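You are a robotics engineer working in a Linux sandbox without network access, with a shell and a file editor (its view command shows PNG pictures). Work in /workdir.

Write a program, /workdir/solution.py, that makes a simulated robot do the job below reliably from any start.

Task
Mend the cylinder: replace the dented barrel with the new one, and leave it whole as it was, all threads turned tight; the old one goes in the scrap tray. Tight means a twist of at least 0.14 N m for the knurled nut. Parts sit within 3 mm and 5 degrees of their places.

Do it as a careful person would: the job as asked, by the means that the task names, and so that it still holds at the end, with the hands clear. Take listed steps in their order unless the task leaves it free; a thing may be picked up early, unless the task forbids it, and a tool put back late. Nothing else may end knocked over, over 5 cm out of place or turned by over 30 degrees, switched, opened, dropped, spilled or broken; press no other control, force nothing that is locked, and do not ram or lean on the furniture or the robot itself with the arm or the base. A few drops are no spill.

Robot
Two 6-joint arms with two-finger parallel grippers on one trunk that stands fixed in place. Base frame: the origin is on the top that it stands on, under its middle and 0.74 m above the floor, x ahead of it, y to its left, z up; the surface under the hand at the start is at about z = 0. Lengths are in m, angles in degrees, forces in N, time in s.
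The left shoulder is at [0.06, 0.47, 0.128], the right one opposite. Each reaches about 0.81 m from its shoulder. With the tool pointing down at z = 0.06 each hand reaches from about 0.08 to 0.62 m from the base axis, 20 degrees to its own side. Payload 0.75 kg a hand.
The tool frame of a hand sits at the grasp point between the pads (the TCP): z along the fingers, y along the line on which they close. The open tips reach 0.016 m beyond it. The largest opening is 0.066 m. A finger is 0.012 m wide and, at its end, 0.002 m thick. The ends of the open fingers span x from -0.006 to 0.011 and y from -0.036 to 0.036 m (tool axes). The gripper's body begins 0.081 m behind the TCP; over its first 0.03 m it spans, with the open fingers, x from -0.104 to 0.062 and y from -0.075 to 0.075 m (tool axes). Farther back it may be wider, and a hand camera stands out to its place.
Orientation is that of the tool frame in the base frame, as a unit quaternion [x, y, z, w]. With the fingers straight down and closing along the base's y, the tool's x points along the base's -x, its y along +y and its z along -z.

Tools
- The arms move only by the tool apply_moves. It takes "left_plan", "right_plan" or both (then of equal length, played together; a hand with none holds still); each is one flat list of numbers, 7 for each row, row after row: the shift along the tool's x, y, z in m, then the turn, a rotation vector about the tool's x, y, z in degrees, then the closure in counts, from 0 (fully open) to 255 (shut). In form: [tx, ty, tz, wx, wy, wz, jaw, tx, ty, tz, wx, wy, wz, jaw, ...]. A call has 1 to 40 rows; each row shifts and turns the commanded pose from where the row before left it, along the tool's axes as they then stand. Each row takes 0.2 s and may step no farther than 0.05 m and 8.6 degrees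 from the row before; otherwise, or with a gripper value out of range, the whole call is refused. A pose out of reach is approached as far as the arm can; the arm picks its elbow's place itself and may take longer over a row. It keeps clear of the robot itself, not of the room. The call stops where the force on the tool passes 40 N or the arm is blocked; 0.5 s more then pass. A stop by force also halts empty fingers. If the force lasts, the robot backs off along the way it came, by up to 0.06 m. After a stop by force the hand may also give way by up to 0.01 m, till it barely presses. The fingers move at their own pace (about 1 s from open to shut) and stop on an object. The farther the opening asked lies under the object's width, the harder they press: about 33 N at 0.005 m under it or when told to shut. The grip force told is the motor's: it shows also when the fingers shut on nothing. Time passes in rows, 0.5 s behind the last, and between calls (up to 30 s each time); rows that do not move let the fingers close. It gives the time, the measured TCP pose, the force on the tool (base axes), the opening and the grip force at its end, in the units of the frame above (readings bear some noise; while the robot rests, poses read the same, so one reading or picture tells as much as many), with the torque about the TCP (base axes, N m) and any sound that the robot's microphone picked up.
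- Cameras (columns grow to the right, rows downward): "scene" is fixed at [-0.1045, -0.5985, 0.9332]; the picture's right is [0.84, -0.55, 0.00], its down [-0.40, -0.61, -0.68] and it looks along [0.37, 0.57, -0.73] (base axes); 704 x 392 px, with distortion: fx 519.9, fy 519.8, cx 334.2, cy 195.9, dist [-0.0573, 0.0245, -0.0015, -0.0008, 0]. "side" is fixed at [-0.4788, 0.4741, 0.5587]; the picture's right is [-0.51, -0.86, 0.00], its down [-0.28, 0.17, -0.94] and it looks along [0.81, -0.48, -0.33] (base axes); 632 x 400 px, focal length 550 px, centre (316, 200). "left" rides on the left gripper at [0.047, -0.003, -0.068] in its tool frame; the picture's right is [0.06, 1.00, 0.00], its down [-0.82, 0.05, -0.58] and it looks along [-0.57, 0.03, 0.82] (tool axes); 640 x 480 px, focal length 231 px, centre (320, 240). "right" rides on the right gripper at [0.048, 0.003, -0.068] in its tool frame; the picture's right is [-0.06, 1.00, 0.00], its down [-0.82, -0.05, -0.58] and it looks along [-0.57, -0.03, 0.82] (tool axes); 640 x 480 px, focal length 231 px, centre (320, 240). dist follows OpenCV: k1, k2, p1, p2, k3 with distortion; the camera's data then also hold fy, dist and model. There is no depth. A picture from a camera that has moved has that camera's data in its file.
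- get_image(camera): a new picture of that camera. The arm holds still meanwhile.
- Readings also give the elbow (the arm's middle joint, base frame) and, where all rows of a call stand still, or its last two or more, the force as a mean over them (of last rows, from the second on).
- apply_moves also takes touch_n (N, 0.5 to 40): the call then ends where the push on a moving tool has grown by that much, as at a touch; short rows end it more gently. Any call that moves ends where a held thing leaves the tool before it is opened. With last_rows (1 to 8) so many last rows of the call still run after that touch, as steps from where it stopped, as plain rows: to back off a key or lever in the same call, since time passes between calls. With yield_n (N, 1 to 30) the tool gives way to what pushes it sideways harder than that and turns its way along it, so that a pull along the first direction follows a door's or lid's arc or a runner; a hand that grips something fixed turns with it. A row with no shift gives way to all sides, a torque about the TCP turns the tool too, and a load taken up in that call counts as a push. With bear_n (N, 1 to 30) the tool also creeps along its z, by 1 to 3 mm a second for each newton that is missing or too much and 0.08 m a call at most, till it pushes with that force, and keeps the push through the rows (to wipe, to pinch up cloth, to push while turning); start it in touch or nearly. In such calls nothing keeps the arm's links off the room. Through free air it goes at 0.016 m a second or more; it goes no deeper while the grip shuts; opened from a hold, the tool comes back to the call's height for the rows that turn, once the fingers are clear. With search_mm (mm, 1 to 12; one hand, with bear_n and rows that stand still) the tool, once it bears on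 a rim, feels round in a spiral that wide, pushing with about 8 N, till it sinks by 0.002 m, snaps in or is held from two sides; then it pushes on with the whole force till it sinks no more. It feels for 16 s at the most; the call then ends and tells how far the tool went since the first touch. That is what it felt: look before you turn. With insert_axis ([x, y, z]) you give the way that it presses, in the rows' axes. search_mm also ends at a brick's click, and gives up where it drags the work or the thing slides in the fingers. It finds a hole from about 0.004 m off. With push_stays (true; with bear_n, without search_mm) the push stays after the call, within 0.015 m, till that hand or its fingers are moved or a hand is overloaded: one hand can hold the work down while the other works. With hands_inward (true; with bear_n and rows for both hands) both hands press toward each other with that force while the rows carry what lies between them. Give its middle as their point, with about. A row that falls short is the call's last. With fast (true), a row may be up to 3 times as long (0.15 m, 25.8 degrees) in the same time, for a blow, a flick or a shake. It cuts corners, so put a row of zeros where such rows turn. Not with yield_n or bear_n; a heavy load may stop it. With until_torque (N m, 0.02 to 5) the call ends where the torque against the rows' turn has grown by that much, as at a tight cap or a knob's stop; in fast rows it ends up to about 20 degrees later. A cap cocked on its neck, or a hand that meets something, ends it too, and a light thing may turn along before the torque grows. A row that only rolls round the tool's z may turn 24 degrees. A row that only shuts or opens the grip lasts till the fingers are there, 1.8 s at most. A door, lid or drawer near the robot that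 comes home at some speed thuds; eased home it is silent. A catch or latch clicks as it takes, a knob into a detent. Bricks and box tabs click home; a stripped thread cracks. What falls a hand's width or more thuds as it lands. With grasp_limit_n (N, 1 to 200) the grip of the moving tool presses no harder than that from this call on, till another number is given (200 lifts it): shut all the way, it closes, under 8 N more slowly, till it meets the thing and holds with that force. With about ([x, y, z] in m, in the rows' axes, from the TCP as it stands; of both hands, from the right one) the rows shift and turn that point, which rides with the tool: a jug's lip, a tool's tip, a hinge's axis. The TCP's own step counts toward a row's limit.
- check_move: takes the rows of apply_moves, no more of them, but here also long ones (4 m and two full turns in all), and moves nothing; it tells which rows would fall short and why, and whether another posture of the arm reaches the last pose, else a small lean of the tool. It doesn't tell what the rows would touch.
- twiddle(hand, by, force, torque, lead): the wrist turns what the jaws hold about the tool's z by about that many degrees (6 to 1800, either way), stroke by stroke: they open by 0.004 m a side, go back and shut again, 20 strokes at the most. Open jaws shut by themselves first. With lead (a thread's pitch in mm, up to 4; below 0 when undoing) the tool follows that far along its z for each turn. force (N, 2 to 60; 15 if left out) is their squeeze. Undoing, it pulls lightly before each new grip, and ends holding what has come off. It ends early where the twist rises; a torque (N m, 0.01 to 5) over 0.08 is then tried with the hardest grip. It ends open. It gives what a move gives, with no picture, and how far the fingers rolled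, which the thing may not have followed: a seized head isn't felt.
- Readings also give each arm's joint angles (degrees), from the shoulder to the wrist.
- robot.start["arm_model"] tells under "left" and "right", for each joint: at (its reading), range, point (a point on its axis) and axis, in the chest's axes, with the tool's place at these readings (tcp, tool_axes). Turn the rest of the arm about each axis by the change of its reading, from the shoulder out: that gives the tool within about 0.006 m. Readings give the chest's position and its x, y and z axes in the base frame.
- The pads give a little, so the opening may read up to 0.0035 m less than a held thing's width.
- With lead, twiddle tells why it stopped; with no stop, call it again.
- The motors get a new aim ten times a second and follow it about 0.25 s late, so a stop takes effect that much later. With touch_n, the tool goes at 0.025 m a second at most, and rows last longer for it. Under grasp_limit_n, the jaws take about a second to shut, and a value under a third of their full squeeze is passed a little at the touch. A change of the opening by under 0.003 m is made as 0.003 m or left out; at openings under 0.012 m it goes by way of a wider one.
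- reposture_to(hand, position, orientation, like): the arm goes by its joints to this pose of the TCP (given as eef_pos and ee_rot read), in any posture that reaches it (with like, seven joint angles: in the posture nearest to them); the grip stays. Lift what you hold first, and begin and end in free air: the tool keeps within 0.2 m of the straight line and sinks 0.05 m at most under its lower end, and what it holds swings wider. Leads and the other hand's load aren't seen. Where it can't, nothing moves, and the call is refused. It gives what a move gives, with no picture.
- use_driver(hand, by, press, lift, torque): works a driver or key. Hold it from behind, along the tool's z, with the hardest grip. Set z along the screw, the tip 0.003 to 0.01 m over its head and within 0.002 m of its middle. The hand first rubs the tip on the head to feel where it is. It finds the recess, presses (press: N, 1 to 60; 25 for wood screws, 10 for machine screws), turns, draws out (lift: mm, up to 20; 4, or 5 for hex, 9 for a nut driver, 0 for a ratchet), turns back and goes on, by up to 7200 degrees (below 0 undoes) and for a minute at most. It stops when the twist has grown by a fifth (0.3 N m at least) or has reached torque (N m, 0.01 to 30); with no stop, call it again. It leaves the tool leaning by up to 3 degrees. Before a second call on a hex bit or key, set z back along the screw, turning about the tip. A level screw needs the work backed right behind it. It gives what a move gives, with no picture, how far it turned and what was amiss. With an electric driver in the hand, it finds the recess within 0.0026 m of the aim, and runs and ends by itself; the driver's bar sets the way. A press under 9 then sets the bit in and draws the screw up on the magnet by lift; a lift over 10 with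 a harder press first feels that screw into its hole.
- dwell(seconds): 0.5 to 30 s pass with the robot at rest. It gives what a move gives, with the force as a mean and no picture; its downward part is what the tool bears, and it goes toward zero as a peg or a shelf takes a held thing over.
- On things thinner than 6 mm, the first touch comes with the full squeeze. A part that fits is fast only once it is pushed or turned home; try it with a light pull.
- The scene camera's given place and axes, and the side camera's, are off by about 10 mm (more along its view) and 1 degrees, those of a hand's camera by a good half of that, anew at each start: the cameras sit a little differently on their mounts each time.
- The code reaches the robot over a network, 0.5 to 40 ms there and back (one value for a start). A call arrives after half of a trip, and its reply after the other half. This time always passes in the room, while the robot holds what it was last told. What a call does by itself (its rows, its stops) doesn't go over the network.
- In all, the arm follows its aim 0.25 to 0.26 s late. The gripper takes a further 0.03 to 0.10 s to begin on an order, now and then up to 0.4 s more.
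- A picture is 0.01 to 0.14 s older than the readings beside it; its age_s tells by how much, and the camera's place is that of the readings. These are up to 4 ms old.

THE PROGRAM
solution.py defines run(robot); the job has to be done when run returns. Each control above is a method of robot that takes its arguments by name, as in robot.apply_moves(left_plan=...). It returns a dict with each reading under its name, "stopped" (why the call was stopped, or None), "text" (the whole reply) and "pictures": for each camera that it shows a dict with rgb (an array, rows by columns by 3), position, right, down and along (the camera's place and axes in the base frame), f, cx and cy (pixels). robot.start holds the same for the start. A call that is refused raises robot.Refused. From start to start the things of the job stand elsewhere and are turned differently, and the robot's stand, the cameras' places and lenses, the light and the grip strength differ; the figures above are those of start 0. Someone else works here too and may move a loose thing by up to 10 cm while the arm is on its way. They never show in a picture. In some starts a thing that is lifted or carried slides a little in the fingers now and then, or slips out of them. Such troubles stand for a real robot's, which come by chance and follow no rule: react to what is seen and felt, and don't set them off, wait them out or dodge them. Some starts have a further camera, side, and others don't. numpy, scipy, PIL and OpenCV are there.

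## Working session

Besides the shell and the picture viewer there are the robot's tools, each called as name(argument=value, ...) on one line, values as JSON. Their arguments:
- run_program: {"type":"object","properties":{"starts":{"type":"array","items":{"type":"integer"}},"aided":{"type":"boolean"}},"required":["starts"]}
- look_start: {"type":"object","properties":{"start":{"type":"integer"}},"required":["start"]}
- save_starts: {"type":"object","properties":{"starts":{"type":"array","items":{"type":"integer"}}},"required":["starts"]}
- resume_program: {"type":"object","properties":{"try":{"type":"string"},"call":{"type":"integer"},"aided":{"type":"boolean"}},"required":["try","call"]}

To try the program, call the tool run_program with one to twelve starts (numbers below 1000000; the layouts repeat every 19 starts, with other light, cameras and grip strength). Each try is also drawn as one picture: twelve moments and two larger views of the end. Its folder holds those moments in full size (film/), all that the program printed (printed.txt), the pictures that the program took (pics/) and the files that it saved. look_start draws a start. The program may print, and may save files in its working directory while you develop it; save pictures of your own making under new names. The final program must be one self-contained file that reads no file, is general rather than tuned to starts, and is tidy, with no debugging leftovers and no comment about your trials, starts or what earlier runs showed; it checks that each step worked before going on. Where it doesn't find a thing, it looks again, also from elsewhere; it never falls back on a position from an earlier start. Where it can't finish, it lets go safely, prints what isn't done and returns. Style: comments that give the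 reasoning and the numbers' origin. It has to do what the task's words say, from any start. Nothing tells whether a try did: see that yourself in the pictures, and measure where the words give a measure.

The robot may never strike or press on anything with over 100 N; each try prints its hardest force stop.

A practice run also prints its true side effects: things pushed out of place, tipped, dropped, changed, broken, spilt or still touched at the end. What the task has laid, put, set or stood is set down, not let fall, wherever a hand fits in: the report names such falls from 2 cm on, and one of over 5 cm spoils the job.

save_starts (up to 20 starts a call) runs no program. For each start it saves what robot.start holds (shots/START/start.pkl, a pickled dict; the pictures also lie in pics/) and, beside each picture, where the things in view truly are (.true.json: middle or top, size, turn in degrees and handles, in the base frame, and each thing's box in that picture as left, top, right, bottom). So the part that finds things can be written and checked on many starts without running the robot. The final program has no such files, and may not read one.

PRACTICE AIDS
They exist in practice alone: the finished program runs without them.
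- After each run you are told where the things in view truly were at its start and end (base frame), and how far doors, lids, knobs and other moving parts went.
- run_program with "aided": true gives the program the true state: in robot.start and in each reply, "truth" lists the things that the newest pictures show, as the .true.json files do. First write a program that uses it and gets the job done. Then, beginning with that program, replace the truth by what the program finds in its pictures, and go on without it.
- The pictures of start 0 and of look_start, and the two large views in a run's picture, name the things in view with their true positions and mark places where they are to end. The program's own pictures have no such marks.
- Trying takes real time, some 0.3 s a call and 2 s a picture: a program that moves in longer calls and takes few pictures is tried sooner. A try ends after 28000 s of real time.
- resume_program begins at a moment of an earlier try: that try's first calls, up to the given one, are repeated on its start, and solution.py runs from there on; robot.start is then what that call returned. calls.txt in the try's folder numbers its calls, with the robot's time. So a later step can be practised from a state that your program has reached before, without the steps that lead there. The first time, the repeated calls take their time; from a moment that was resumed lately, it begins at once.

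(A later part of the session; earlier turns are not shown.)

```bash
cd /workdir && cat src/p6*.py
```

```text
# ---------------------------------------------------------------- choosing grasps, spots and routes

TURNS = np.arange(0, 360, 3)
SPINS = np.array([spin(turn) for turn in TURNS])
MARGINS = {0: math.inf, 5: 4.0, 10: 3.0, 20: 1.0, 30: 0.3}   # what it costs to come nearer than so many mm to anything

# The gripper from the front is a cross (data sheet and pictures of it), here as boxes between two corners: the rail,
# the bar and wrist behind it, the camera on one side and a spare housing on the other.
BOXES = np.array([[(-22, -75, -110), (22, 75, -72)], [(-35, -39, -230), (35, 39, -85)],
                  [(35, -15, -125), (66, 15, -54)], [(-104, -22, -125), (-35, 22, -96)]]) * MM


def lattice(xs, ys, zs):
    return np.array([(x, y, z) for x in xs for y in ys for z in zs])


def box_points(low, high):
    """Points over a box's front, and down its four long edges."""
    xs, ys, zs = [np.linspace(a, b, 1 + math.ceil((b - a) / 0.016)) for a, b in zip(low, high)]
    return np.r_[lattice(xs, ys, zs[-1:]), lattice(xs[[0, -1]], ys[[0, -1]], zs[:-1:2])]


BODY = np.concatenate([box_points(*box) for box in BOXES])
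FINGER = np.r_[lattice((-2, 8), (0, 2), [16]), lattice((-8, 12), (0, 9), [0]), lattice((-14, 15), (2, 16), [-17]),
               lattice((-21, 0, 22), (4, 19), [-30]), lattice((-27, -9, 9, 27), (6, 21), [-43])] * MM
ROD_POINTS = lattice((-23, 23), (-23, 23), range(BARREL_SEAT, ROD_TOP + 1, 20)) * MM


def hand_points(gap):
    finger = FINGER + [0, gap / 2, 0]
    return np.r_[finger, finger * [1, -1, 1], BODY]


def carried(tools, points):
    return points @ tools[:, :3, :3].transpose(0, 2, 1) + tools[:, None, :3, 3]


def padded(skyline, mm):
    heights = grow(skyline, mm * MM)
    return heights + (heights > 0.005) * min(mm, 15) * MM


def headroom(skyline, points):
    """How far each set of points could sink before one of them meets the skyline."""
    return (points[..., 2] - skyline[cell_of(points)]).min(1)


def wrist_from_shoulder(hand, tools):
    return tools[:, :3, 3] - hand.hand_length * tools[:, :3, 2] - hand.shoulder


def wrist_angles(hand, tools, wrist):
    """The sine of the angle by which the fingers point below the forearm, and about what the last two joints read, in degrees.

    Upper arm and forearm are about equally long.
    """
    out = np.linalg.norm(wrist[:, :2], axis=1)
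    slant = np.arctan2(wrist[:, 2], out) - np.arccos(np.minimum(np.linalg.norm(wrist, axis=1) / hand.arm_length, 1))
    forearm = np.c_[wrist[:, :2] * (np.cos(slant) / out)[:, None], np.sin(slant)]
    hinge = np.cross(forearm, tools[:, :3, 2])
    bend = (hinge * np.cross(UP, wrist)).sum(1) / out
    pitch = np.arctan2(np.linalg.norm(hinge, axis=1), (forearm * tools[:, :3, 2]).sum(1))
    roll = np.arctan2((hinge * tools[:, :3, 0]).sum(1), (hinge * tools[:, :3, 1]).sum(1))
    return bend, np.degrees(pitch), abs(np.degrees(roll))


class Planner:
    """Plans for one part on the bench as it now stands. A grasp is the tool's pose in the part's frame."""

    def __init__(self, bench, part=None):
        self.bench, self.part = bench, part
        self.skyline = bench.skyline(without=part)
        # The map is too coarse for grasps close beside the rods, so their distance is reckoned apart.
        no_rods = np.where(self.skyline == ROD_TOP * MM, BARREL_SEAT * MM, self.skyline)
        self.padded = {mm: padded(no_rods, mm) for mm in MARGINS}

    def costs(self, hand, T, mounted, grasp):
        """How awkward each of TURNS is for holding the part at T and lifting it clear."""
        part = self.part
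        tools = T @ SPINS @ grasp.pose
        wrist = wrist_from_shoulder(hand, tools)
        lifted = wrist + part.way_out(T, mounted) * UP
        slack = hand.arm_length - np.linalg.norm(lifted, axis=1)
        (bend, _, roll), pitch = wrist_angles(hand, tools, wrist), wrist_angles(hand, tools, lifted)[1]
        # Where the hand comes into line with the forearm, the wrist's joints have to whirl round.
        cost = np.maximum(0.05 - slack, 0) / 0.015 + roll / 150 + 6 * np.maximum(0.45 - bend, 0)
        fit = (slack > 0.012) & (roll < 158) & (pitch < 120) & (bend > 0.2) & (np.linalg.norm(wrist[:, :2], axis=1) > 0.16)
        fit &= hand.waist_for(wrist) < WAIST - math.radians(0.3 if mounted and part.play else 0.8)
        if part.square or mounted and not part.play:
            fit &= (TURNS % 90 == 0) & (not grasp.by_wall)
        if tip_of(T) == 90:
            # The fingers close on the level; round a barrel they may slant by 30 degrees and still pass it on their way down.
            slant = abs(tools[:, 2, 1])
            fit &= (slant < (0.51 if part.tube else 0.07 if part.square else 0.03)) & (tools[:, 2, 2] < -0.6)
            cost += 8 * slant
        # What has failed from one side is rather tried from another.
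        cost += 1.5 * sum(tools[:, :3, 0] @ tried > 0.94 for tried in part.tried)
        cost[~fit], tools = math.inf, tools[fit]
        if not fit.any():
            return cost
        # Squared up to the cylinder, the fingers pass between the rods more closely than the map can tell.
        points = carried(tools, BODY if mounted else hand_points(grasp.opening))
        body, tips = points[:, -len(BODY):, 2].min(1), points[..., 2].min(1) - part.span(T)[0]
        cost[fit] += np.select([(body < 5 * MM) | (tips < 1 * MM) & (not mounted), body < 15 * MM], [math.inf, 1.5])
        for mm, price in MARGINS.items():
            cost[fit] += np.where(headroom(self.padded[mm], points) < 0, price, 0)
        rods = ((move(self.bench.stand, ROD_POINTS) - tools[:, None, :3, 3]) @ tools[:, :3, :3])[:, :, None]
        gap = np.linalg.norm(np.maximum(np.maximum(BOXES[:, 0] - rods, rods - BOXES[:, 1]), 0), axis=3).min((1, 2)) - 3 * MM
        cost[fit] += np.where(gap < 2.5 * MM, math.inf, np.maximum(0.04 / np.maximum(gap, MM) - 1.3, 0))
        return cost

    def placing(self, hand, grasp, turn, goals):
        """The cost and the pose of the best way to put the part at one of the goals; the cover keeps its turn."""
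        best = (math.inf, None)
        for rank, goal in enumerate(goals):
            if 0.04 * rank < best[0]:
                cost = self.costs(hand, goal, goal is self.part.seat, grasp) + 0.04 * rank
                k = turn // 3 if self.part.square and not tip_of(self.part.pose) else cost.argmin()
                best = min(best, (cost[k], goal @ SPINS[k]), key=first)
        return best

    def takings(self, hands, T, mounted):
        """The ways to take the part from T as (cost, hand, turn, grasp), the best first."""
        ways = []
        for rank, hand in enumerate(hands):
            for grasp in self.part.grasps(T, mounted):
                cost = self.costs(hand, T, mounted, grasp) + grasp.price + rank
                ways += [(cost[k], hand, TURNS[k], grasp) for k in np.argsort(cost)[:4 if self.part.square else 1] if cost[k] < math.inf]
        return sorted(ways, key=first)

    def best_of(self, ways, goals):
        """The way of taking that is cheapest together with putting the part at one of the goals."""
        best = (math.inf, None, None, None)
        for cost, hand, turn, grasp in ways:
            if cost < best[0]:
                best = min(best, (cost + self.placing(hand, grasp, turn, goals)[0], hand, turn, grasp), key=first)
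        return best

    def spots(self, hands, near, count, spacing, in_tray=False):
        """Places where the part can stand with room for the fingers: in the parts tray, or else those nearest to a point."""
        bench, part = self.bench, self.part
        free = CELL * ndimage.distance_transform_edt(self.skyline < 0.005) > part.radius + 0.026
        free &= CELL * ndimage.distance_transform_edt(self.skyline < 0.1) > 0.085
        free &= np.any([(abs(footprint(pose(hand.shoulder), 0, 0) - 0.36) < 0.17)
                        & (hand.waist_for(CELLS - hand.shoulder[:2]) < WAIST - math.radians(2)) for hand in hands], axis=0)
        spots, distance = [], footprint(pose(near), 0, 0)
        if in_tray and bench.parts_tray.pose is not None:
            slots = [bench.parts_tray.pose @ shift(1.35 * x * MM, 1.2 * y * MM) for x, y in CORNERS]
            spots = [T for T in slots if free[cell_of(T[:3, 3])]]
        free &= (bench.floors() == 0) & (not spots)
        while free.any() and len(spots) < count:
            spots.append(shift(*CELLS.reshape(-1, 2)[np.where(free, distance, math.inf).argmin()]) @ spin(heading(part.seat)))
            free &= footprint(spots[-1], 0, 0) > spacing
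        return [bench.on_floor(part, T) for T in spots]

    def transfer(self, hands, goals):
        """The hand, turn and grasp for the next leg, and that leg's goals: a stop on the way, if no one grasp serves both ends."""
        part = self.part
        ways = self.takings(hands, part.pose, part.mounted)
        best = self.righting(hands, ways) if tip_of(part.pose) else (*self.best_of(ways, goals), goals)
        for rank, stop in enumerate(self.spots(hands, part.middle, 80, 0.03) if best[0] > 6 and not tip_of(part.pose) else []):
            cost, *leg = self.best_of(ways, [stop])
            cost += 1 + 0.03 * rank
            if cost + 0.5 < best[0]:
                best = min(best, (cost + self.best_of(self.takings(hands, stop, False), goals[:3])[0], *leg, [stop]), key=first)
        if best[1] is None:
            raise Trouble(f"no hand can move the {part.name} from where it is")
        return best[1:]

    def righting(self, hands, ways):
        """A fallen part gets a quarter turn: taken with the hand 45 degrees to one side, put down with it 45 to the other.

        Where there is no room for that, it is first laid somewhere else.
        """
        part, best = self.part, (math.inf, None)
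        spots = self.spots(hands, part.middle, 24, 0.04)
        for tip, price in ((tip_of(part.pose) - 90, 0), (tip_of(part.pose), 4)):
            # A grasp that serves for a quarter turn leans 45 degrees from the part's axis at one end of it and 135 at the other.
            suited = [way for way in ways if -way[3].pose[2, 2] > math.cos(math.radians(tip + 46))]
            for rank, spot in enumerate(spots):
                for yaw in range(0, 360, 30) if tip == 90 else [0]:
                    stop = about(move(spot, part.centre), spin(yaw) @ tipped(tip)) @ spot
                    stop = shift(z=-part.span(stop)[0]) @ stop
                    cost, *leg = self.best_of(suited, [stop])
                    cost += price + 0.05 * rank
                    if cost + 1 < best[0]:
                        onward = [way[0] for way in self.takings(hands, stop, False)
                                  if tip == 0 or -way[3].pose[2, 2] > math.cos(math.radians(tip - 44))]
                        best = min(best, (cost + min(onward, default=math.inf), *leg, [stop]), key=first)
        return best

    def route(self, hand, T):
        """Tool poses from over the hand's place to over T, high enough to clear everything yet within reach."""
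        points = hand_points(hand.gap)
        if hand.part:
            points = np.r_[points, move(hand.hold, hand.part.hull)]
        # Any loose thing may have been moved into the way.
        skyline = np.maximum(padded(self.skyline, 20), TALL + 10 * MM)
        straight = hand.line_to(T, 0.02)
        share = np.linspace(0, 1, len(straight))
        inward = hand.shoulder[:2] - straight[:, :2, 3].mean(0)
        for bow in (0, 0.04, 0.08, 0.12, 0.16):
            tools = straight.copy()
            tools[:, :2, 3] += np.outer(4 * bow * share * (1 - share), inward / norm(inward))
            z, wrist = tools[:, 2, 3], wrist_from_shoulder(hand, tools)
            lowest = ndimage.maximum_filter1d(z - headroom(skyline, carried(tools, points)), 3)
            highest = z - wrist[:, 2] + np.sqrt(np.maximum((hand.arm_length - 0.004) ** 2 - (wrist[:, :2] ** 2).sum(1), 0))
            if (lowest < np.minimum(highest, 0.36)).all():
                tools[:, 2, 3] = np.maximum(np.minimum(np.maximum(z, lowest.max()), highest - 0.03), lowest)
                return tools
        raise Trouble(f"the {hand.name} hand has no clear way to {np.round(T[:3, 3], 3)}")
```

```bash
cd /workdir && cat src/p7*.py
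```

```text
# ---------------------------------------------------------------- the job

ASIDE, SCRAP, SEAT = "to one side", "into the scrap tray", "onto the cylinder"
# Where each hand looks over its half of the bench from: x, y to its own side, and its turn. HIGH clears the leaflet.
LOOKOUTS, PARKING, HIGH = [(0.21, 0.07, 0), (0.19, 0.15, 150), (0.14, 0.24, -20), (0.28, 0.3, -45), (0.3, 0.14, 0)], (0.3, 0.47, 0), 0.32
SWING = 168                           # a stroke goes this far either way, of the wrist's 175 degrees
STROKE = 2 * SWING / 360 * MM         # how far one stroke moves a nut
HOVER = 4 * MM                        # how far over its guide a part is lined up
TIGHT = 0.14                          # N m, as asked; one reading of it scatters by 0.025
IDLE = 0.08                           # N m: what the wrist's friction reads while it turns a loose nut


def upright(x, y, z, yaw):
    return shift(x, y, z) @ spin(yaw) @ FLIP


class Job:
    def __init__(self, robot):
        self.hands = [Hand(robot, name) for name in ("right", "left")]   # the hand last used comes first
        self.bench, self.placed, self.parked = None, set(), set()
        self.steps, self.begun = [], False

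    # -- getting about

    def travel(self, hand, T):
        """Up, across and down, each as a move of its own, so that the trailing arm cuts no corner."""
        tools = Planner(self.bench).route(hand, T)
        if tools[0][2, 3] > hand.tool[2, 3] + 4 * MM:
            hand.go(tools[0])
        hand.go_through(tools[1:])
        if abs(tools[-1][2, 3] - T[2, 3]) > 4 * MM:
            hand.go(T)

    def go_high(self, hand, x, y, yaw):
        T = hand.base @ upright(x, y * hand.side, HIGH, yaw * hand.side)
        if hand.tool[2, 3] > HIGH - 0.025 or self.bench is None:
            hand.go(T, 0.035)
        else:
            self.travel(hand, T)

    def park(self, hand):
        if hand not in self.parked:
            self.go_high(hand, *PARKING)
            self.parked.add(hand)

    def use(self, hand):
        """Only one hand is over the work at a time."""
        self.hands.sort(key=lambda other: other is not hand)
        self.park(self.hands[1])
        self.parked.discard(hand)

    # -- looking

    def look(self, hand):
        """A new view. It also brings up to date where the hand is, and how a held part sits in the fingers."""
        pic = hand.picture()
        if hand.part:
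            self.check_hold(hand, pic)
        if hand in self.placed:
            hand.locate(pic, self.bench.landmarks(), View(hand, pic).hiding)
        else:
            self.place_hand(hand, pic)
        return View(hand, pic)

    def place_hand(self, hand, pic):
        """Tie a hand to the cylinder for the first time. The first hand to see it fixes where it stands on the map."""
        score, seen = recognise(View(hand, pic))
        if score < 0.68:
            return
        if self.bench is None:
            self.bench = Bench(shift(*move(seen, [0, 0, NUT_SEAT * MM])[:2]) @ spin(heading(seen)))
        if abs(wrap(heading(seen) - heading(self.bench.stand))) > 90:
            seen = seen @ spin(180)
        hand.correct(pic, self.bench.landmarks(), [], seen @ inv(self.bench.stand))
        self.placed.add(hand)

    def check_hold(self, hand, pic):
        """A held part can slide along the pads and pitch between them, but hardly move in any other way."""
        part = hand.part
        if not hand.grips:
            raise Trouble(f"the {part.name} has slipped out of the fingers")
        spread = spread_of([2, 0.5, 2], [0.5, 2, 0.5])
        best = fit_thing(pic, hand.mount, part.shape, hand.hold, spread, pivot=np.eye(4))
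        if best[0] < 0.85:
            slides = np.arange(-12, 12.1, 1.2) * MM
            holds = grid_of(slides, [0], slides, [0], np.arange(-20, 21, 2), [0]) @ hand.hold
            points, ways = visible_edges(pic, inv(hand.hold) @ hand.mount, [(part.shape, np.eye(4))])
            for hold in holds[np.argsort(-scan(pic, hand.mount, points[::2], ways[::2], holds, 2))[:3]]:
                score, hold = fit_thing(pic, hand.mount, part.shape, hold, spread, pivot=np.eye(4))
                best = max(best, (score - 0.03, hold), key=first)
        hand.hold_score = best[0]  #dev
        if best[0] > 0.55:
            hand.hold = best[1]

    def survey(self, hands):
        """Views from all lookouts of these hands; the trays and the map are brought up to date."""
        views = []
        for hand in list(hands):
            self.use(hand)
            own = []
            for lookout in 2 * LOOKOUTS:
                if len(own) < len(LOOKOUTS):
                    self.go_high(hand, *lookout)
                    view = self.look(hand)
                    own += [view] * (hand in self.placed)
            if not own:
                raise Trouble(f"the {hand.name} camera does not find the cylinder")
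            views += own
        self.bench.origin = twist(np.mean([untwist(hand.base) for hand in self.placed], axis=0))
        self.bench.scrap_tray.find(views)
        self.bench.parts_tray.find(views)
        self.bench.note(views)
        return views

    def confirm(self, part, view):
        """Make sure that a part shows where it was last seen; a nut may also be higher or lower on its thread."""
        guesses = [(T, 0) for T in [part.pose] + self.bench.seats(part, part.play)] if part.mounted else [(part.pose, 12)]
        score, T = max((self.bench.sight(view, part, *guess) for guess in guesses), key=first)
        part.score = score  #dev
        if score < 0.6:
            raise Missing(part, view)
        part.seen_at(T)

    def hunt(self, part, views=()):
        """Find a part that is not where it was: with the hand at work and, unless that leaves no doubt, also with the other."""
        views = list(views)
        for hand, needed in zip(list(self.hands), (SURE, LIKELY)):
            views += self.survey([hand])
            score, T = self.bench.search(views, part)
            if score > needed:
                part.seen_at(T)
                return self.inspect(part)
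        raise Trouble(f"the {part.name} is nowhere to be seen")

    def inspect(self, part):
        """Only a close look tells for sure which way up a part is."""
        hand, turn, grasp = self.best_taking(part)
        self.hover(hand, part, turn, grasp)
        view = self.look(hand)
        score, T = self.bench.search([view], part, near=True)
        if score < 0.6:
            raise Missing(part, view)
        part.seen_at(T)
        part.tried.pop()

    # -- taking and putting

    def best_taking(self, part):
        ways = Planner(self.bench, part).takings(self.hands, part.pose, part.mounted)
        if not ways:
            raise Trouble(f"no hand reaches the {part.name}")
        return ways[0][1:]

    def hover(self, hand, part, turn, grasp):
        """Go to where the part would be lifted to. Returns that height over the grasp, and the one at which the fingers just clear it."""
        self.use(hand)
        tool = part.pose @ spin(turn) @ grasp.pose
        hand.grasp, hand.axis, part.turn = grasp, tool[:3, 2], turn
        part.tried.append(tool[:3, 0])
        hand.set_jaw(hand.ajar)
        over = part.span(part.pose)[1] - tool[2, 3] + TIP + 7 * MM
        height = max(part.way_out(part.pose, part.mounted), over)
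        self.travel(hand, shift(z=height) @ tool)
        return height, over

    def reach_for(self, hand, part, turn, grasp):
        """Bring the open fingers round a part, looking at it on the way down."""
        planned, inside = part.pose, spin(turn) @ grasp.pose
        height, over = self.hover(hand, part, turn, grasp)
        while True:
            view = self.look(hand)
            self.confirm(part, view)
            if norm(part.pose[:3, 3] - planned[:3, 3]) > 15 * MM:
                raise Missing(part, view)
            if height < over + 10 * MM:
                break
            height = over
            hand.go(shift(z=height) @ part.pose @ inside, 0.012)
        hand.settle(shift(z=height) @ part.pose @ inside, 1.2 * MM, 4 * MM, 1.5)
        if hand.feel_to(part.pose @ inside, 6 * MM) > 4 * MM:
            raise Trouble(f"the fingers touched something on their way to the {part.name}")
        hand.settle(part.pose @ inside, 0.7 * MM)

    def draw(self, hand, part, start):
        """Grip a part. If it is on the rods, returns whether it follows a light pull."""
        hand.set_jaw(SHUT)
        if not hand.grips:
            raise Trouble(f"the fingers did not close on the {part.name}")
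        return not part.mounted or hand.feel_to(shift(z=12 * MM) @ start, 4 * MM) < 6 * MM

    def take(self, hand, part, turn, grasp):
        self.reach_for(hand, part, turn, grasp)
        inside, on_thread = spin(turn) @ grasp.pose, part.mounted and part.play
        # A nut that only rests on its rod can bind if it is turned back, so one that looks loose is pulled first.
        free = not (on_thread and part.rise < part.play - 1.5 * MM) and self.draw(hand, part, part.pose @ inside)
        if on_thread and not free:
            self.unscrew(hand, part)
            free = self.draw(hand, part, part.pose @ inside)
        if not free:
            raise Trouble(f"the {part.name} does not come off")
        hand.part, hand.hold, self.bench.lifted, part.tried = part, inv(grasp.pose), part, []
        hand.go(shift(z=part.way_out(part.pose, part.mounted)) @ part.pose @ inside, 0.006 if part.mounted else 0.012)
        self.look(hand)

    def goals(self, part, where, hands):
        if where == SEAT:
            return [part.seat]
        if where == SCRAP:
            return [self.bench.on_floor(part, self.bench.scrap_tray.pose)]
        # On the arm's own side of the cylinder, and far enough from it for the gripper's body to turn.
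        towards = (hands[0].shoulder - self.bench.stand[:3, 3]) * [1, 1, 0]
        return Planner(self.bench, part).spots(hands, self.bench.stand[:3, 3] + 0.17 * towards / norm(towards), 30, 0.02, part.play)

    def put(self, hand, where, stop=None):
        """Carry the held part to its place (or to a stop on the way there), lower it till it touches, and let go."""
        part, bench = hand.part, self.bench
        for _ in range(3):
            goals = stop or self.goals(part, where, [hand])
            # The hand makes up for a part's slide in the fingers, except in a quarter turn, which leaves it no room for that.
            grasp = hand.grasp if tip_of(part.pose) else Grasp(inv(hand.hold), hand.grasp.width, hand.grasp.opening)
            goal = Planner(bench, part).placing(hand, grasp, part.turn, goals)[1]
            if goal is None:
                break
            if tip_of(part.pose):
                goal = bench.on_floor(part, goal @ grasp.pose @ hand.hold)
            mounted = goals[0] is part.seat
            self.travel(hand, shift(z=part.way_out(goal, mounted)) @ goal @ inv(hand.hold))
            if self.still_there(hand, goal) and (self.fit_on(hand, goal) if mounted else self.set_down(hand, goal)):
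                return self.let_go(hand)
        raise Trouble(f"the {part.name} does not go {where}")

    def still_there(self, hand, goal):
        """Look, and if the goal is in a tray that has been moved, find that tray again."""
        view = self.look(hand)
        if all(tray.confirm(view) for tray in self.bench.trays() if tray.covers(goal)):
            return True
        self.survey([hand])
        return False

    def thread_on(self, hand, goal, level, within):
        """Line the held part up by eye just over a guide that ends at this level, and lower it 4 mm onto that."""
        crossing = shift(z=level - goal[2, 3]) @ goal
        hand.feel_to(shift(z=HOVER) @ crossing @ inv(hand.hold), 10 * MM)
        for _ in range(4):
            self.look(hand)
            before = hand.q
            if hand.settle(hand.raised(crossing @ inv(hand.hold), HOVER), within, 1.5 * MM, 1.0, hand.hold) and norm(hand.q - before) < 0.02:
                break
        middle = hand.middle
        for depth in (4.5 * MM, 6 * MM):
            hand.dip(hand.held[2, 3] - level + depth)
            if hand.held[2, 3] < level - 2.5 * MM:
                return True
        hand.middle = middle
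        return False

    def fit_on(self, hand, goal):
        """Each part has to find the rods' tips and, if it is a barrel, then the piston."""
        part = hand.part
        levels = [level * MM for level in (ROD_TOP, PISTON_TOP) if level * MM > goal[2, 3]]
        if not all(self.thread_on(hand, goal, level, (0.35 if part.play else 0.6) * MM) for level in levels):
            return False
        return part.play or hand.feel_to(shift(z=-1 * MM) @ goal @ inv(hand.hold), 5 * MM) < 3 * MM

    def set_down(self, hand, goal):
        hand.go(shift(z=15 * MM) @ goal @ inv(hand.hold), 0.006)
        if not self.still_there(hand, goal):
            return False
        hand.settle(shift(z=15 * MM) @ goal @ inv(hand.hold), 1.5 * MM, 4 * MM, 1.0, hand.hold)
        if hand.feel_to(shift(z=-1.5 * MM) @ goal @ inv(hand.hold), 3.5 * MM) < 6 * MM:
            return True
        # Something lies there that the map did not know of.
        self.bench.bare &= footprint(goal, 0, 0) > 0.02
        return False

    def let_go(self, hand):
        part = hand.part
        part.seen_at(hand.held @ spin(-part.turn))
        hand.part = self.bench.lifted = None
        self.back_off(hand, part)

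    def back_off(self, hand, part):
        """Open the fingers, rise till they are over the part, and see how it stands."""
        hand.set_jaw(hand.ajar)
        hand.go(shift(z=part.span(part.pose)[1] - hand.tool[2, 3] + TIP + 10 * MM) @ hand.tool, 0.008)
        self.confirm(part, self.look(hand))

    def arrived(self, part, where):
        if where == SEAT:
            return part.mounted and part.rise < part.play + 3 * MM
        if where == SCRAP:
            return self.bench.scrap_tray.covers(pose(part.middle), part.radius - 5 * MM) and part.span(part.pose)[0] < 10 * MM
        return part.pose[2, 2] > 0.999 and part.span(part.pose)[0] < 10 * MM

    def bring(self, part, where):
        """Move a part, in several legs if need be."""
        for _ in range(6):
            if self.arrived(part, where):
                return
            goals = self.goals(part, where, self.hands[:1] if part.play else self.hands)
            hand, turn, grasp, leg = Planner(self.bench, part).transfer(self.hands, goals)
            self.take(hand, part, turn, grasp)
            self.put(hand, where, None if leg is goals else leg)
        raise Trouble(f"the {part.name} does not stay where it is put")

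    # -- the nuts

    def regrip(self, hand, nut, rise, roll):
        """Swing the opened fingers back round the nut, and centre them on it again."""
        hand.roll_to(roll, hand.ajar)
        axes = hand.tool[:3, :3]
        hand.settle(pose(move(nut.seat, (rise + nut.grip) * UP), rot(np.cross(axes[:, 2], hand.axis)) @ axes), 0.9 * MM, 2 * MM, 1.0)

    def unscrew(self, hand, nut):
        """Ends with the fingers as they came, and the nut resting loose on its rod. A turn too many does no harm."""
        roll = hand.roll
        for rise in np.arange(nut.rise - 1.5 * MM if nut.rise > 2 * MM else 0, nut.play + 0.45 * MM, STROKE):
            self.regrip(hand, nut, min(rise + STROKE / 2, nut.play), SWING)
            hand.roll_to(-SWING, SHUT)
            nut.pose = nut.seat @ shift(z=min(rise + STROKE, nut.play))
        self.regrip(hand, nut, nut.play, roll)

    def screw_down(self, hand, nut):
        """Quick strokes while the nut is well off its seat, then slow ones, which a rise in torque ends in time."""
        for rise in min(nut.rise, nut.play) - STROKE * np.arange(10):
            self.regrip(hand, nut, max(rise - STROKE / 2, 0), -SWING)
            quick = rise > 1.8 * STROKE
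            if hand.roll_to(SWING, SHUT, 23.9 if quick else 9, until_torque=0.12 if quick else 0.08) and self.tighten(hand, nut):
                return
        raise Trouble(f"{nut.name} does not come tight")

    def tighten(self, hand, nut):
        """Once the nut bears, each step of 3 degrees adds about 0.02 N m, so the thread gets little more than it needs."""
        twists = [0.0] * 8
        for _ in range(30):
            if hand.roll > SWING:
                self.regrip(hand, nut, 0, 0)
            hand.roll_to(hand.roll + (3 if len(twists) < 10 or np.mean(twists[-3:]) > 0.03 else 6), SHUT)
            twists.append(hand.torque - IDLE)
            nut.torques = twists[8:]  #dev
            # A weak grip slips a little sooner; a long run of readings then makes up for the smaller margin.
            if np.mean(twists[-3:]) > TIGHT + 0.045 or np.mean(twists[-8:]) > TIGHT + 0.015:
                return hand.grips
        return False

    def fasten(self, nut):
        self.bring(nut, SEAT)
        hand, turn, grasp = self.best_taking(nut)
        self.reach_for(hand, nut, turn, grasp)
        self.screw_down(hand, nut)
        nut.pose = nut.seat
        self.back_off(hand, nut)
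        if not nut.seated:
            self.bring(nut, ASIDE)
            raise Trouble(f"{nut.name} jammed before it was down")

    # -- the whole

    def recover(self):
        """Set down what the hand still holds, or else draw the fingers up out of the work."""
        hand = self.hands[0]
        if hand.part and hand.grips:
            try:
                return self.put(hand, ASIDE, [hand.part.pose] if tip_of(hand.part.pose) else None)
            except Trouble:
                if hand.part and hand.grips:
                    raise
        lost, hand.part, self.bench.lifted = hand.part, None, None
        hand.set_jaw(hand.ajar)
        if hand.tool[2, 3] < 0.21:
            hand.go(shift(z=0.02) @ hand.tool, 0.008)
        if lost:
            lost.pose, lost.mounted = None, False
            # A barrel may have landed on either end, so the old one's red band is no longer to be relied on.
            lost.shape = NEW_BARREL if lost.tube else lost.shape

    def persist(self, part, where):
        """Try a step till it works, finding the part anew after each mishap."""
        views = [] if part.pose is None else None
        for _ in range(8):
            try:
                if views is not None:
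                    self.recover()
                    self.hunt(part, views)
                return self.fasten(part) if part.play and where == SEAT else self.bring(part, where)
            except MISHAPS as trouble:
                print(f"{trouble}; looking again")
                views = getattr(trouble, "views", [])
        raise Trouble(f"gave up on the {part.name}")

    def get_bearings(self):
        for hand in self.hands:
            hand.picture()
            hand.anchor()
        for _ in range(2):
            views = self.survey(self.hands)
            score, T = self.bench.search(views, self.bench.new)
            if score > LIKELY and self.bench.scrap_tray.pose is not None:
                self.bench.new.seen_at(T)
                self.hands.sort(key=lambda hand: norm(hand.shoulder - self.bench.stand[:3, 3]))
                return
        raise Trouble("the new barrel or the scrap tray is nowhere to be seen")

    def review(self):
        """Of all that the job has moved, only the dented barrel is still loose, so it may have been moved since."""
        old = self.bench.old
        hand = min(self.hands, key=lambda hand: norm(hand.shoulder - old.middle))
        score, T = max((self.bench.sight(view, old, old.pose, 12) for view in self.survey([hand])), key=first)
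        old.pose = T if score > 0.6 else None
        self.persist(old, SCRAP)

    def mend(self):
        if self.bench is None:  #dev
            self.begin()  #dev
        while self.steps:
            self.persist(*self.steps[0])
            self.steps.pop(0)
        self.review()
        for hand in self.hands:
            self.park(hand)

    def begin(self):
        self.get_bearings()
        bench = self.bench
        self.steps = [(part, ASIDE) for part in bench.nuts + [bench.cover]] + [(bench.old, SCRAP)]
        self.steps += [(part, SEAT) for part in [bench.new, bench.cover] + bench.nuts]
        self.begun = True

    def give_up(self):
        """Leave the hands empty and clear of the work. A part that can be taken nowhere is lowered where it is."""
        if self.bench is None:
            return
        hand = self.hands[0]
        with suppress(*MISHAPS):
            self.recover()
        if hand.part:
            with suppress(*MISHAPS):
                hand.feel_to(shift(z=-hand.part.span(hand.held)[0]) @ hand.tool, 3.5 * MM)
            with suppress(*MISHAPS):
                self.let_go(hand)
        for hand in self.hands:
            with suppress(*MISHAPS):
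                self.park(hand)


def run(robot):
    job = Job(robot)
    try:
        job.begin()
        job.mend()
        print("The new barrel is in, all four nuts are tight, and the dented barrel is in the scrap tray.")
    except MISHAPS as trouble:
        job.give_up()
        left = "; ".join(f"{part.name} {where}" for part, where in job.steps)
        print(f"Cannot finish: {trouble}. Not done: {left or ('the last check' if job.begun else 'all of the job')}.")
```

```bash
cd /workdir && cat src/p4*.py src/p5*.py
```

```text
# ---------------------------------------------------------------- the bench as a map

CELL = 0.005
CELLS = np.stack(np.meshgrid(np.arange(-0.25, 0.75, CELL), np.arange(-0.75, 0.75, CELL), indexing="ij"), -1)


def cell_of(points):
    index = np.rint((np.asarray(points)[..., :2] - CELLS[0, 0]) / CELL).astype(int)
    return tuple(np.moveaxis(np.clip(index, 0, np.array(CELLS.shape[:2]) - 1), -1, 0))


def footprint(T, half_x, half_y):
    """Each cell's distance from a rectangle; negative inside it."""
    beyond = abs((CELLS - T[:2, 3]) @ spin(heading(T))[:2, :2]) - (half_x, half_y)
    return np.linalg.norm(np.maximum(beyond, 0), axis=2) + np.minimum(beyond.max(2), 0)


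def grow(grid, radius):
    size = 2 * round(radius / CELL) + 1
    return cv2.dilate(grid.astype(np.float32), cv2.getStructuringElement(cv2.MORPH_ELLIPSE, (size, size)))


def tint(colours):
    """Colour without brightness, as a complex number: its angle is the hue and its size the saturation."""
    r, g, b = np.moveaxis(np.log(colours + 4), -1, 0)
    return r - (g + b) / 2 + 0.866j * (g - b)


def wood_tint(pic):
    """Most of what lies above the fingers in a hand's picture is bench."""
    tints = tint(pic.image[:pic.height * 2 // 5:2, ::2]).ravel()
    warm = tints[(abs(tints) > 0.15) & (abs(np.angle(tints) - 0.63) < 0.35)]
    return complex(np.median(warm.real), np.median(warm.imag))


def hues(colours, wood):
    """Which colours are wood, paint or metal. They are judged against the wood, as the cameras differ in saturation."""
    ratio = tint(colours) / wood
    strength, hue, lit = abs(ratio), np.degrees(np.angle(ratio)), colours.max(-1) > 40

    def near(angle, width):
        return lit & (abs(wrap(hue - angle)) < width)

    # Brass is a little yellower and much deeper than the wood; where it glares it is paler but yellower still.
    brass = near(24, 21) & (strength > 0.55) & (strength + hue / 18 > 1.7)
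    return {"wood": (abs(ratio - 1.12) < 0.45) & (colours[..., 1] > 55) & ~brass, "brass": brass,
            "red": near(-36, 16) & (strength > 1.2), "blue": near(185, 35) & (strength > 0.5)}


class View:
    """A hand's picture with the camera's pose, and what the hand holds in front of it."""

    def __init__(self, hand, pic):
        self.pic, self.camera, self.wood = pic, hand.camera, hand.wood
        self.hiding = [(hand.part.shape, hand.held)] if hand.part else []

    def hues_at(self, points, hiding):
        local = move(inv(self.camera), points)
        pixels = self.pic.project(local)
        seen = self.pic.shows(pixels) & (local[..., 2] > 0.01)
        for shape, T in hiding:
            seen[seen] = ~shape.hides(move(inv(T), self.camera[:3, 3]), move(inv(T), points[seen]))
        return {"seen": seen, **{name: found & seen for name, found in hues(self.pic.colours(pixels), self.wood).items()}}

    def level(self, z):
        """The colours of the map's cells at this height. Slanting views are left out, as they err too much."""
        near = np.linalg.norm(CELLS - self.camera[:2, 3], axis=2) < 1.5 * self.camera[2, 3]
        found = self.hues_at(np.dstack([CELLS, np.full(CELLS.shape[:2], z)]), self.hiding)
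        return {name: cells & near for name, cells in found.items()}


def find_patch(views, colour, z, outside):
    """Where a flat pattern covers most of this colour and least wood: the share of it in that colour, and its pose.

    `outside(xy)` is the distance from the pattern in its own axes.
    """
    levels = [view.level(z) for view in views]
    wood, paint = (sum(level[name].astype(np.float32) for level in levels) for name in ("wood", colour))
    evidence = ((paint - wood) / np.maximum(paint + wood, 1)).astype(np.float32)
    span = np.arange(-24, 25) * CELL
    around, best = np.stack(np.meshgrid(span, span, indexing="ij"), -1), (0.0, None)
    for yaw in range(-90, 90, 3):
        inside = np.clip(0.5 - outside(around @ spin(yaw)[:2, :2]) / CELL, 0, 1).astype(np.float32)
        score = cv2.filter2D(evidence, -1, inside / inside.sum(), borderType=cv2.BORDER_CONSTANT)
        if score.max() > best[0]:
            best = (float(score.max()), shift(*CELLS.reshape(-1, 2)[score.argmax()]) @ spin(yaw))
    return best


def outside_nuts(xy):
    return np.linalg.norm(abs(xy) - 23 * MM, axis=-1) - 10.8 * MM


def outside_tray(xy):
    return (abs(xy) - TRAY_HALF).max(-1)


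def recognise(view):
    """Find the whole cylinder with a hand whose tilt is not yet known.

    The four brass heads give the top; a search through the tilts then lays the rest onto the picture.
    Returns the fit's quality and the cylinder's pose as this hand sees it.
    """
    pic, camera, top = view.pic, view.camera, shift(z=(NUT_SEAT + 20) * MM)
    things = Bench(np.eye(4)).landmarks()
    share, heads = find_patch([view], "brass", top[2, 3], outside_nuts)
    best = (0.0, None)
    if share < 0.25:
        return best

    def fitted(T, low, spread):
        def edges_at(M):
            points, ways = visible_edges(pic, camera, moved(M @ T, things))
            high = move(inv(M @ T), points)[:, 2] > low
            return points[high], ways[high]

        return fit_pose(edges_at, pic, camera, T @ top, spread, [4, 3, 3, 2, 2, 1.5, 1.5, 1, 1, 0.8])[0] @ T

    for quarter in (0, 90):
        rough = fitted(heads @ spin(quarter), (NUT_SEAT - 1) * MM, spread_of(15, 4))
        points, ways = visible_edges(pic, inv(rough) @ camera, things)
        tilts = np.arange(-8, 8.1, 0.7)
        poses = rough @ top @ grid_of([0], [0], [-4 * MM, 0, 4 * MM], tilts, tilts, [-2, 0, 2]) @ inv(top)
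        low = points[:, 2] < COVER_SEAT * MM
        if low.sum() > 30:
            for T in poses[np.argsort(-scan(pic, camera, points[low], ways[low], poses, 2))[:8]]:
                T = fitted(T, -1, spread_of(10, 3))
                best = max(best, (support(pic, camera, moved(T, things))[0], T), key=first)
    return best
# ---------------------------------------------------------------- what stands where

TALL = 70 * MM              # the tallest loose thing is a barrel
SURE, LIKELY = 0.72, 0.62   # shares of a part's edges that show: mostly over 0.75 for the part itself, under 0.6 by chance


class Grasp:
    """The tool's pose in a part's frame, the width held, how far the fingers open, and how little the grasp is liked."""

    def __init__(self, T, width, opening, price=0.0):
        self.pose, self.width, self.opening, self.price = T, width, opening, price
        self.by_wall = width < 10 * MM


def tipped(degrees):
    """A turn of the hand about the line on which its fingers close."""
    return pose(axes=rot([0, math.radians(degrees), 0]))


class Part:
    """A loose part. Sizes in mm: `rings` are heights and radii that enclose it, `grip` is the TCP's height over its seating face."""

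    def __init__(self, name, shape, seat, rings, width, grip, opening, square=False, tube=False, play=0):
        self.name, self.shape, self.seat, self.square, self.tube = name, shape, seat, square, tube
        self.width, self.radius, self.grip, self.opening, self.play = np.array([width, rings[-1][1], grip, opening, play]) * MM
        self.hull = np.concatenate([Shape().circle(0, 0, z, radius, 4 if square else 32).points for z, radius in rings])
        self.centre = (rings[0][0] + rings[-1][0]) / 2 * MM * UP
        # How it may come to rest: a tube is the same either way up, and a nut can also lean on its shank.
        self.tips = (0, 90) if self.tube else (0, 180, 90) if square else (0, 180, 90, 62)
        self.pose, self.mounted = seat, True
        self.turn, self.tried = 0.0, []   # how the hand is turned on it, and the ways in which it could not be taken

    def grasps(self, T, mounted):
        """From above, or tilted to reach farther or past the cylinder; a nut is turned with as little tilt as can be.

        A barrel that stands in a tight corner can be taken by its wall, which gives the hand 25 mm more room.
        A fallen part is taken by its middle, and so near the fingertips that these stay clear of the bench.
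        """
        on_thread, tip = mounted and self.play, tip_of(T)
        if tip:
            for tilt in [sign * tilt for tilt in range(tip - 45, min(tip + 46, 181), 15) for sign in (1, -1)]:
                for back in (3, 10.5):
                    T = pose(self.centre) @ FLIP @ tipped(tilt) @ shift(-2.5 * MM, 0, -back * MM)
                    yield Grasp(T, self.width, self.opening, back / 10 + abs(abs(tilt) - tip) / 45)
            return
        for tilt in range(-12, 13) if on_thread else (0, 6, -6, 10, -10, 15, -15, 25, -25, 35, -35, 45, -45):
            yield Grasp(shift(z=self.grip) @ FLIP @ tipped(tilt), self.width, self.opening, abs(tilt) / (3 if on_thread else 12))
            for side in (-25, 25) if self.tube and abs(tilt) <= 15 else ():
                yield Grasp(shift(y=side * MM, z=71 * MM) @ FLIP @ tipped(tilt), 3.5 * MM, 16 * MM, 2 + abs(tilt) / 12)

    @property
    def rise(self):
        return self.pose[2, 3] - self.seat[2, 3]

    @property
    def seated(self):
        return self.mounted and self.rise < 2 * MM

    @property
    def middle(self):
        return move(self.pose, self.centre)

    def span(self, T):
        """The heights of its lowest and highest points at T."""
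        heights = move(T, self.hull)[:, 2]
        return heights.min(), heights.max()

    def way_out(self, T, mounted):
        """How far the part has to rise from T to be over the rods, or over any loose thing."""
        return max((ROD_TOP * MM if mounted else TALL) - self.span(T)[0], 0) + 15 * MM

    def seen_at(self, T):
        """Take a pose from a picture. On its seat only the height is in doubt, as the rods guide every part."""
        off = (inv(self.seat) @ T)[:3, 3]
        self.mounted = norm(off[:2]) < 4 * MM and off[2] > -3 * MM and T[2, 3] < (ROD_TOP - 1) * MM and T[2, 2] > 0.99
        if self.mounted and off[2] < self.play + 3 * MM:
            T = self.seat @ shift(z=max(off[2], 0))
        elif lean(T) < 3:
            T = about(move(T, self.centre), pose(axes=rot(np.cross(T[:3, 2], UP) * T[2, 2]))) @ T
        self.pose = T


class Tray:
    def __init__(self, colour, rim):
        self.colour, self.rim, self.floor, self.pose = colour, rim * MM, 4 * MM, None
        self.shape = Shape().outline(*(TRAY_HALF / MM - 1.5), rim, 24)

    def find(self, views):
        """Look for the tray by its colour, then lay its rim onto the picture that shows it best."""
        share, T = find_patch(views, self.colour, self.rim / 2, outside_tray)
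        if share > 0.5:
            score, fitted = max((self.fit(view, T) for view in views), key=first)
            self.pose = fitted if score > 0.6 else T

    def fit(self, view, T):
        score, T = fit_thing(view.pic, view.camera, self.shape, T, spread_of([6, 6, 0.5], [0.1, 0.1, 4]), view.hiding)
        return score, shift(*T[:2, 3]) @ spin(heading(T))

    def confirm(self, view):
        """Whether the tray is still in its place: none of what shows of its floor may be wood."""
        level, inside = view.level(self.floor), footprint(self.pose, *TRAY_HALF) < -0.01
        paint, wood = level[self.colour][inside].sum(), level["wood"][inside].sum()
        score, T = self.fit(view, self.pose)
        if wood > 0.1 * paint:
            return False
        if score > 0.6:
            self.pose = T
        return True

    def covers(self, T, margin=0.0):
        return outside_tray(move(inv(self.pose), T[:3, 3])[:2]) < -margin


class Bench:
    """The cylinder with its parts, the trays, and a map of what the hands must keep clear of."""

    def __init__(self, stand):
        self.stand, self.origin = stand, np.eye(4)
        self.old, self.new = [Part(name, shape, stand @ shift(z=BARREL_SEAT * MM), [(0, 26.1), (70, 26.1)], 52.2, 60, 63, tube=True)
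                              for name, shape in (("dented barrel", OLD_BARREL), ("new barrel", NEW_BARREL))]
        self.new.pose, self.new.mounted = None, False
        self.cover = Part("end cover", COVER, stand @ shift(z=COVER_SEAT * MM), [(-5, 42.4), (22, 42.4)], 60, 15, 66, square=True)
        self.nuts = [Part(f"nut {k + 1}", NUT, stand @ shift(x * MM, y * MM, NUT_SEAT * MM), [(0, 6.5), (8, 10.85), (20, 10.85)],
                          21.7, 19, 31, play=THREAD) for k, (x, y) in enumerate(CORNERS)]
        self.parts = [self.old, self.new, self.cover] + self.nuts
        self.scrap_tray, self.parts_tray = Tray("red", 35), Tray("blue", 16)
        self.bare = np.zeros(CELLS.shape[:2], bool)
        self.lifted = None

    def standing(self):
        return [part for part in self.parts if part.pose is not None and part is not self.lifted]

    def trays(self):
        return [tray for tray in (self.scrap_tray, self.parts_tray) if tray.pose is not None]

    def landmarks(self):
        return [(STAND, self.stand)] + [(part.shape, part.seat) for part in self.standing() if part.seated]

    def can_take(self, part):
        """Whether the part's seat is there and not taken by another part."""
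        barrels = [barrel for barrel in (self.old, self.new) if barrel.mounted and barrel is not part]
        return self.cover.mounted if part.play else bool(barrels) == (part is self.cover)

    def note(self, views):
        """Mark as bare the one big patch of wood; knots and specks of paint in it don't count, nor brown print beside it."""
        levels = [view.level(0) for view in views]
        votes = sum(ndimage.binary_opening(ndimage.binary_closing(level["wood"]), np.ones((5, 5))).astype(int) for level in levels)
        # Near the cylinder one view is enough, as most are blocked by it. Elsewhere white card can pass for wood in one.
        needed = np.where(footprint(self.stand, 0, 0) < 0.13, 0, 0.4 * sum(level["seen"].astype(int) for level in levels))
        wood = self.bare | (votes > needed) | (footprint(self.stand, 0.05, 0.075) < 0.02)
        for tray in self.trays():
            wood |= footprint(tray.pose, *TRAY_HALF) < 0.02
        patches = ndimage.label(wood)[0]
        self.bare = ~ndimage.binary_opening(patches != patches[cell_of(self.stand[:3, 3])], np.ones((7, 7)), border_value=1)

    def skyline(self, without=None):
        """The height of what stands on each cell.

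        What was never seen bare is taken to rise as steeply and as high as the leaflet, the tallest thing about.
        """
        heights = np.minimum(1.8 * CELL * ndimage.distance_transform_edt(~self.bare), 0.275)
        mast = self.origin @ shift(x=-0.14)   # the mast leans back from the robot's middle
        blocks = [(footprint(self.stand, 0.05, 0.075) < 0, 0.013), (footprint(self.stand, 0.04, 0.043) < 0, 0.046),
                  (footprint(self.stand, 0.03, 0.03) < 0, BARREL_SEAT * MM), (footprint(self.stand, 0.026, 0.026) < 0, ROD_TOP * MM),
                  (footprint(self.origin, 0, 0) < 0.05, 0.08), (footprint(mast, 0.12, 0) < 0.03, 0.6)]
        blocks += [(abs(footprint(tray.pose, *TRAY_HALF) + 0.002) < 0.004, tray.rim) for tray in self.trays()]
        for part in [part for part in self.standing() if part is not without]:
            radius = np.linalg.norm((move(part.pose, part.hull) - part.middle)[:, :2], axis=1).max()
            blocks.append((footprint(pose(part.middle), 0, 0) < radius, part.span(part.pose)[1]))
        for cells, top in blocks:
            heights = np.maximum(heights, cells * top)
        return heights

    def floors(self):
        """The height at which a thing comes to rest on each cell: the bench, a tray, the base plate, or on top of the cylinder."""
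        heights = 7.5 * MM * (footprint(self.stand, 0.05, 0.075) < 0)
        heights[footprint(self.stand, 0.03, 0.03) < 0] = (NUT_SEAT if self.cover.seated else ROD_TOP) * MM
        for tray in self.trays():
            heights[footprint(tray.pose, *TRAY_HALF) < 0] = tray.floor
        return heights

    def on_floor(self, part, T):
        """The part's pose when it has sunk from T onto whatever is under it."""
        return shift(z=self.floors()[cell_of(move(T, part.centre))] - part.span(T)[0]) @ T

    def sight(self, view, part, T, around=0):
        """How well a view shows the part near T, and its pose there; None if it is hidden. It may be so many mm farther off."""
        others = [(STAND, self.stand)] + [(other.shape, other.pose) for other in self.standing() if other is not part] + view.hiding
        turns = part.square or tip_of(T) == 90

        def fitted(T, leaning=0.5):
            spread = spread_of([4, 4, 1.5 + leaning / 3], [leaning, leaning, 5 if turns else 0.01])
            score, T = fit_thing(view.pic, view.camera, part.shape, T, spread, others, pose(move(T, part.centre)))
            # From afar a nut has few edges, which print or a knot in the wood can mimic; its brass they cannot.
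            if part.play:
                head = view.hues_at(move(T, NUT_HEAD), others)
                score *= min(1.0, 1.5 - np.mean(head["seen"] & ~head["brass"]))
            # On its side the polished barrel mirrors the wood along its outline, which then hardly shows, but never along its crest.
            if part.tube and turns:
                score += 0.12 - 0.2 * np.mean(view.hues_at(move(T, BARREL_AXIS) + part.radius * UP, others)["wood"])
            # The fit may have slid onto another part of the same kind.
            if any(norm(other.middle - move(T, part.centre)) < 15 * MM for other in self.standing() if other is not part):
                score = 0.0
            return score - leaning / 100, T

        points, ways = visible_edges(view.pic, inv(T) @ view.camera, [(part.shape, np.eye(4))], moved(inv(T), others))
        if len(points) < 20:
            return 0.0, None
        best = fitted(T)
        if around and best[0] < 0.8:
            shifts = np.arange(-around, around + 0.1, 1.0) * MM
            poses = about(move(T, part.centre), grid_of(shifts, shifts, [0], [0], [0], range(-12, 13, 3) if turns else [0])) @ T
            best = max([best] + [fitted(T) for T in poses[np.argsort(-scan(view.pic, view.camera, points, ways, poses, 2))[:3]]], key=first)
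            best = max(best, fitted(best[1], 8), key=first)
        return best

    def seats(self, part, rise):
        """The part's poses from its seat up the rods."""
        return [part.seat @ shift(z=z) for z in np.arange(0, rise + 1e-6, 3 * MM) if self.can_take(part)]

    def leads(self, view, part, tip, near):
        """The places where a view most looks like the part's upper half when it rests tipped like this: anywhere, or near its last place."""
        pic, eye, floors = view.pic, view.camera[:3, 3], self.floors()
        free = footprint(pose(part.middle), 0, 0) < 0.025 if near else grow(self.bare, 0.03) > 0
        for other in self.standing():
            if other is not part and (other.play or not other.mounted):
                free &= footprint(pose(other.middle), 0, 0) > other.width / 2
        rest = spin(heading(part.seat)) @ tipped(tip) @ pose(-part.centre)
        points, ways = part.shape.edges(move(inv(rest), 0.3 * UP))
        upper = np.flatnonzero(move(rest, points)[:, 2] > 0)[::2]
        step = (5 if near else 10) * (2 if part.play else 1)
        yaws = range(0, 180 if part.tube else 360, step) if tip % 180 else range(-45, 45, step) if part.square else [0]
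        pixels = np.stack(np.meshgrid(np.arange(0, pic.width, 3), np.arange(0, pic.height, 3)), -1).reshape(-1, 2)
        pixels = pixels[pic.shows(pixels)]
        if part.play:
            pixels = pixels[ndimage.maximum_filter(hues(pic.image, view.wood)["brass"], 11)[pixels[:, 1], pixels[:, 0]]]
        places = []
        for floor in np.unique(floors):
            middles = pic.on_level(view.camera, pixels, floor - part.span(rest)[0])
            cells = cell_of(middles)
            places += list(middles[free[cells] & (floors[cells] == floor) & (np.linalg.norm(middles - eye, axis=1) < 1.7 * eye[2])])
        if not places:
            return
        poses = np.tile(np.array([spin(yaw) @ rest for yaw in yaws]), (len(places), 1, 1))
        places = np.repeat(places, len(yaws), 0)
        poses[:, :3, 3] += places
        scores = scan(pic, view.camera, points[upper], ways[upper], poses, 2)
        for _ in range(4):
            best = scores.argmax()
            scores[np.linalg.norm(places - places[best], axis=1) < (3 * MM if near else part.radius)] = 0
            yield self.sight(view, part, poses[best], 3 if near else 0)[1]

    def search(self, views, part, near=False):
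        """Look for a part on the rods and all over the bench, or only near its last place. Returns how well the views agree, and its pose."""
        best = (0.0, None)
        self.cands = []  #dev
        for tip in part.tips:
            leads = [T for view in views for T in self.leads(view, part, tip, near)]
            leads += self.seats(part, ROD_TOP * MM - part.seat[2, 3]) * (tip == 0)
            for T in [T for T in leads if T is not None]:
                fits = [(*self.sight(view, part, T), (0.35 / norm(T[:3, 3] - view.camera[:3, 3])) ** 2) for view in views]
                fits = [fit for fit in fits if fit[1] is not None]
                # Near views count for more, and half a far view's vote for chance keeps a single likeness from winning.
                score = np.average([fit[0] for fit in fits] + [0.5], weights=[fit[2] for fit in fits] + [0.5])
                if fits and score > best[0]:
                    best = (score, max(fits, key=first)[1])
                if fits: self.cands.append((score, max(fits, key=first)[1], [f[0] for f in fits]))  #dev
            if best[0] > SURE and not near:
                break
        return best
```

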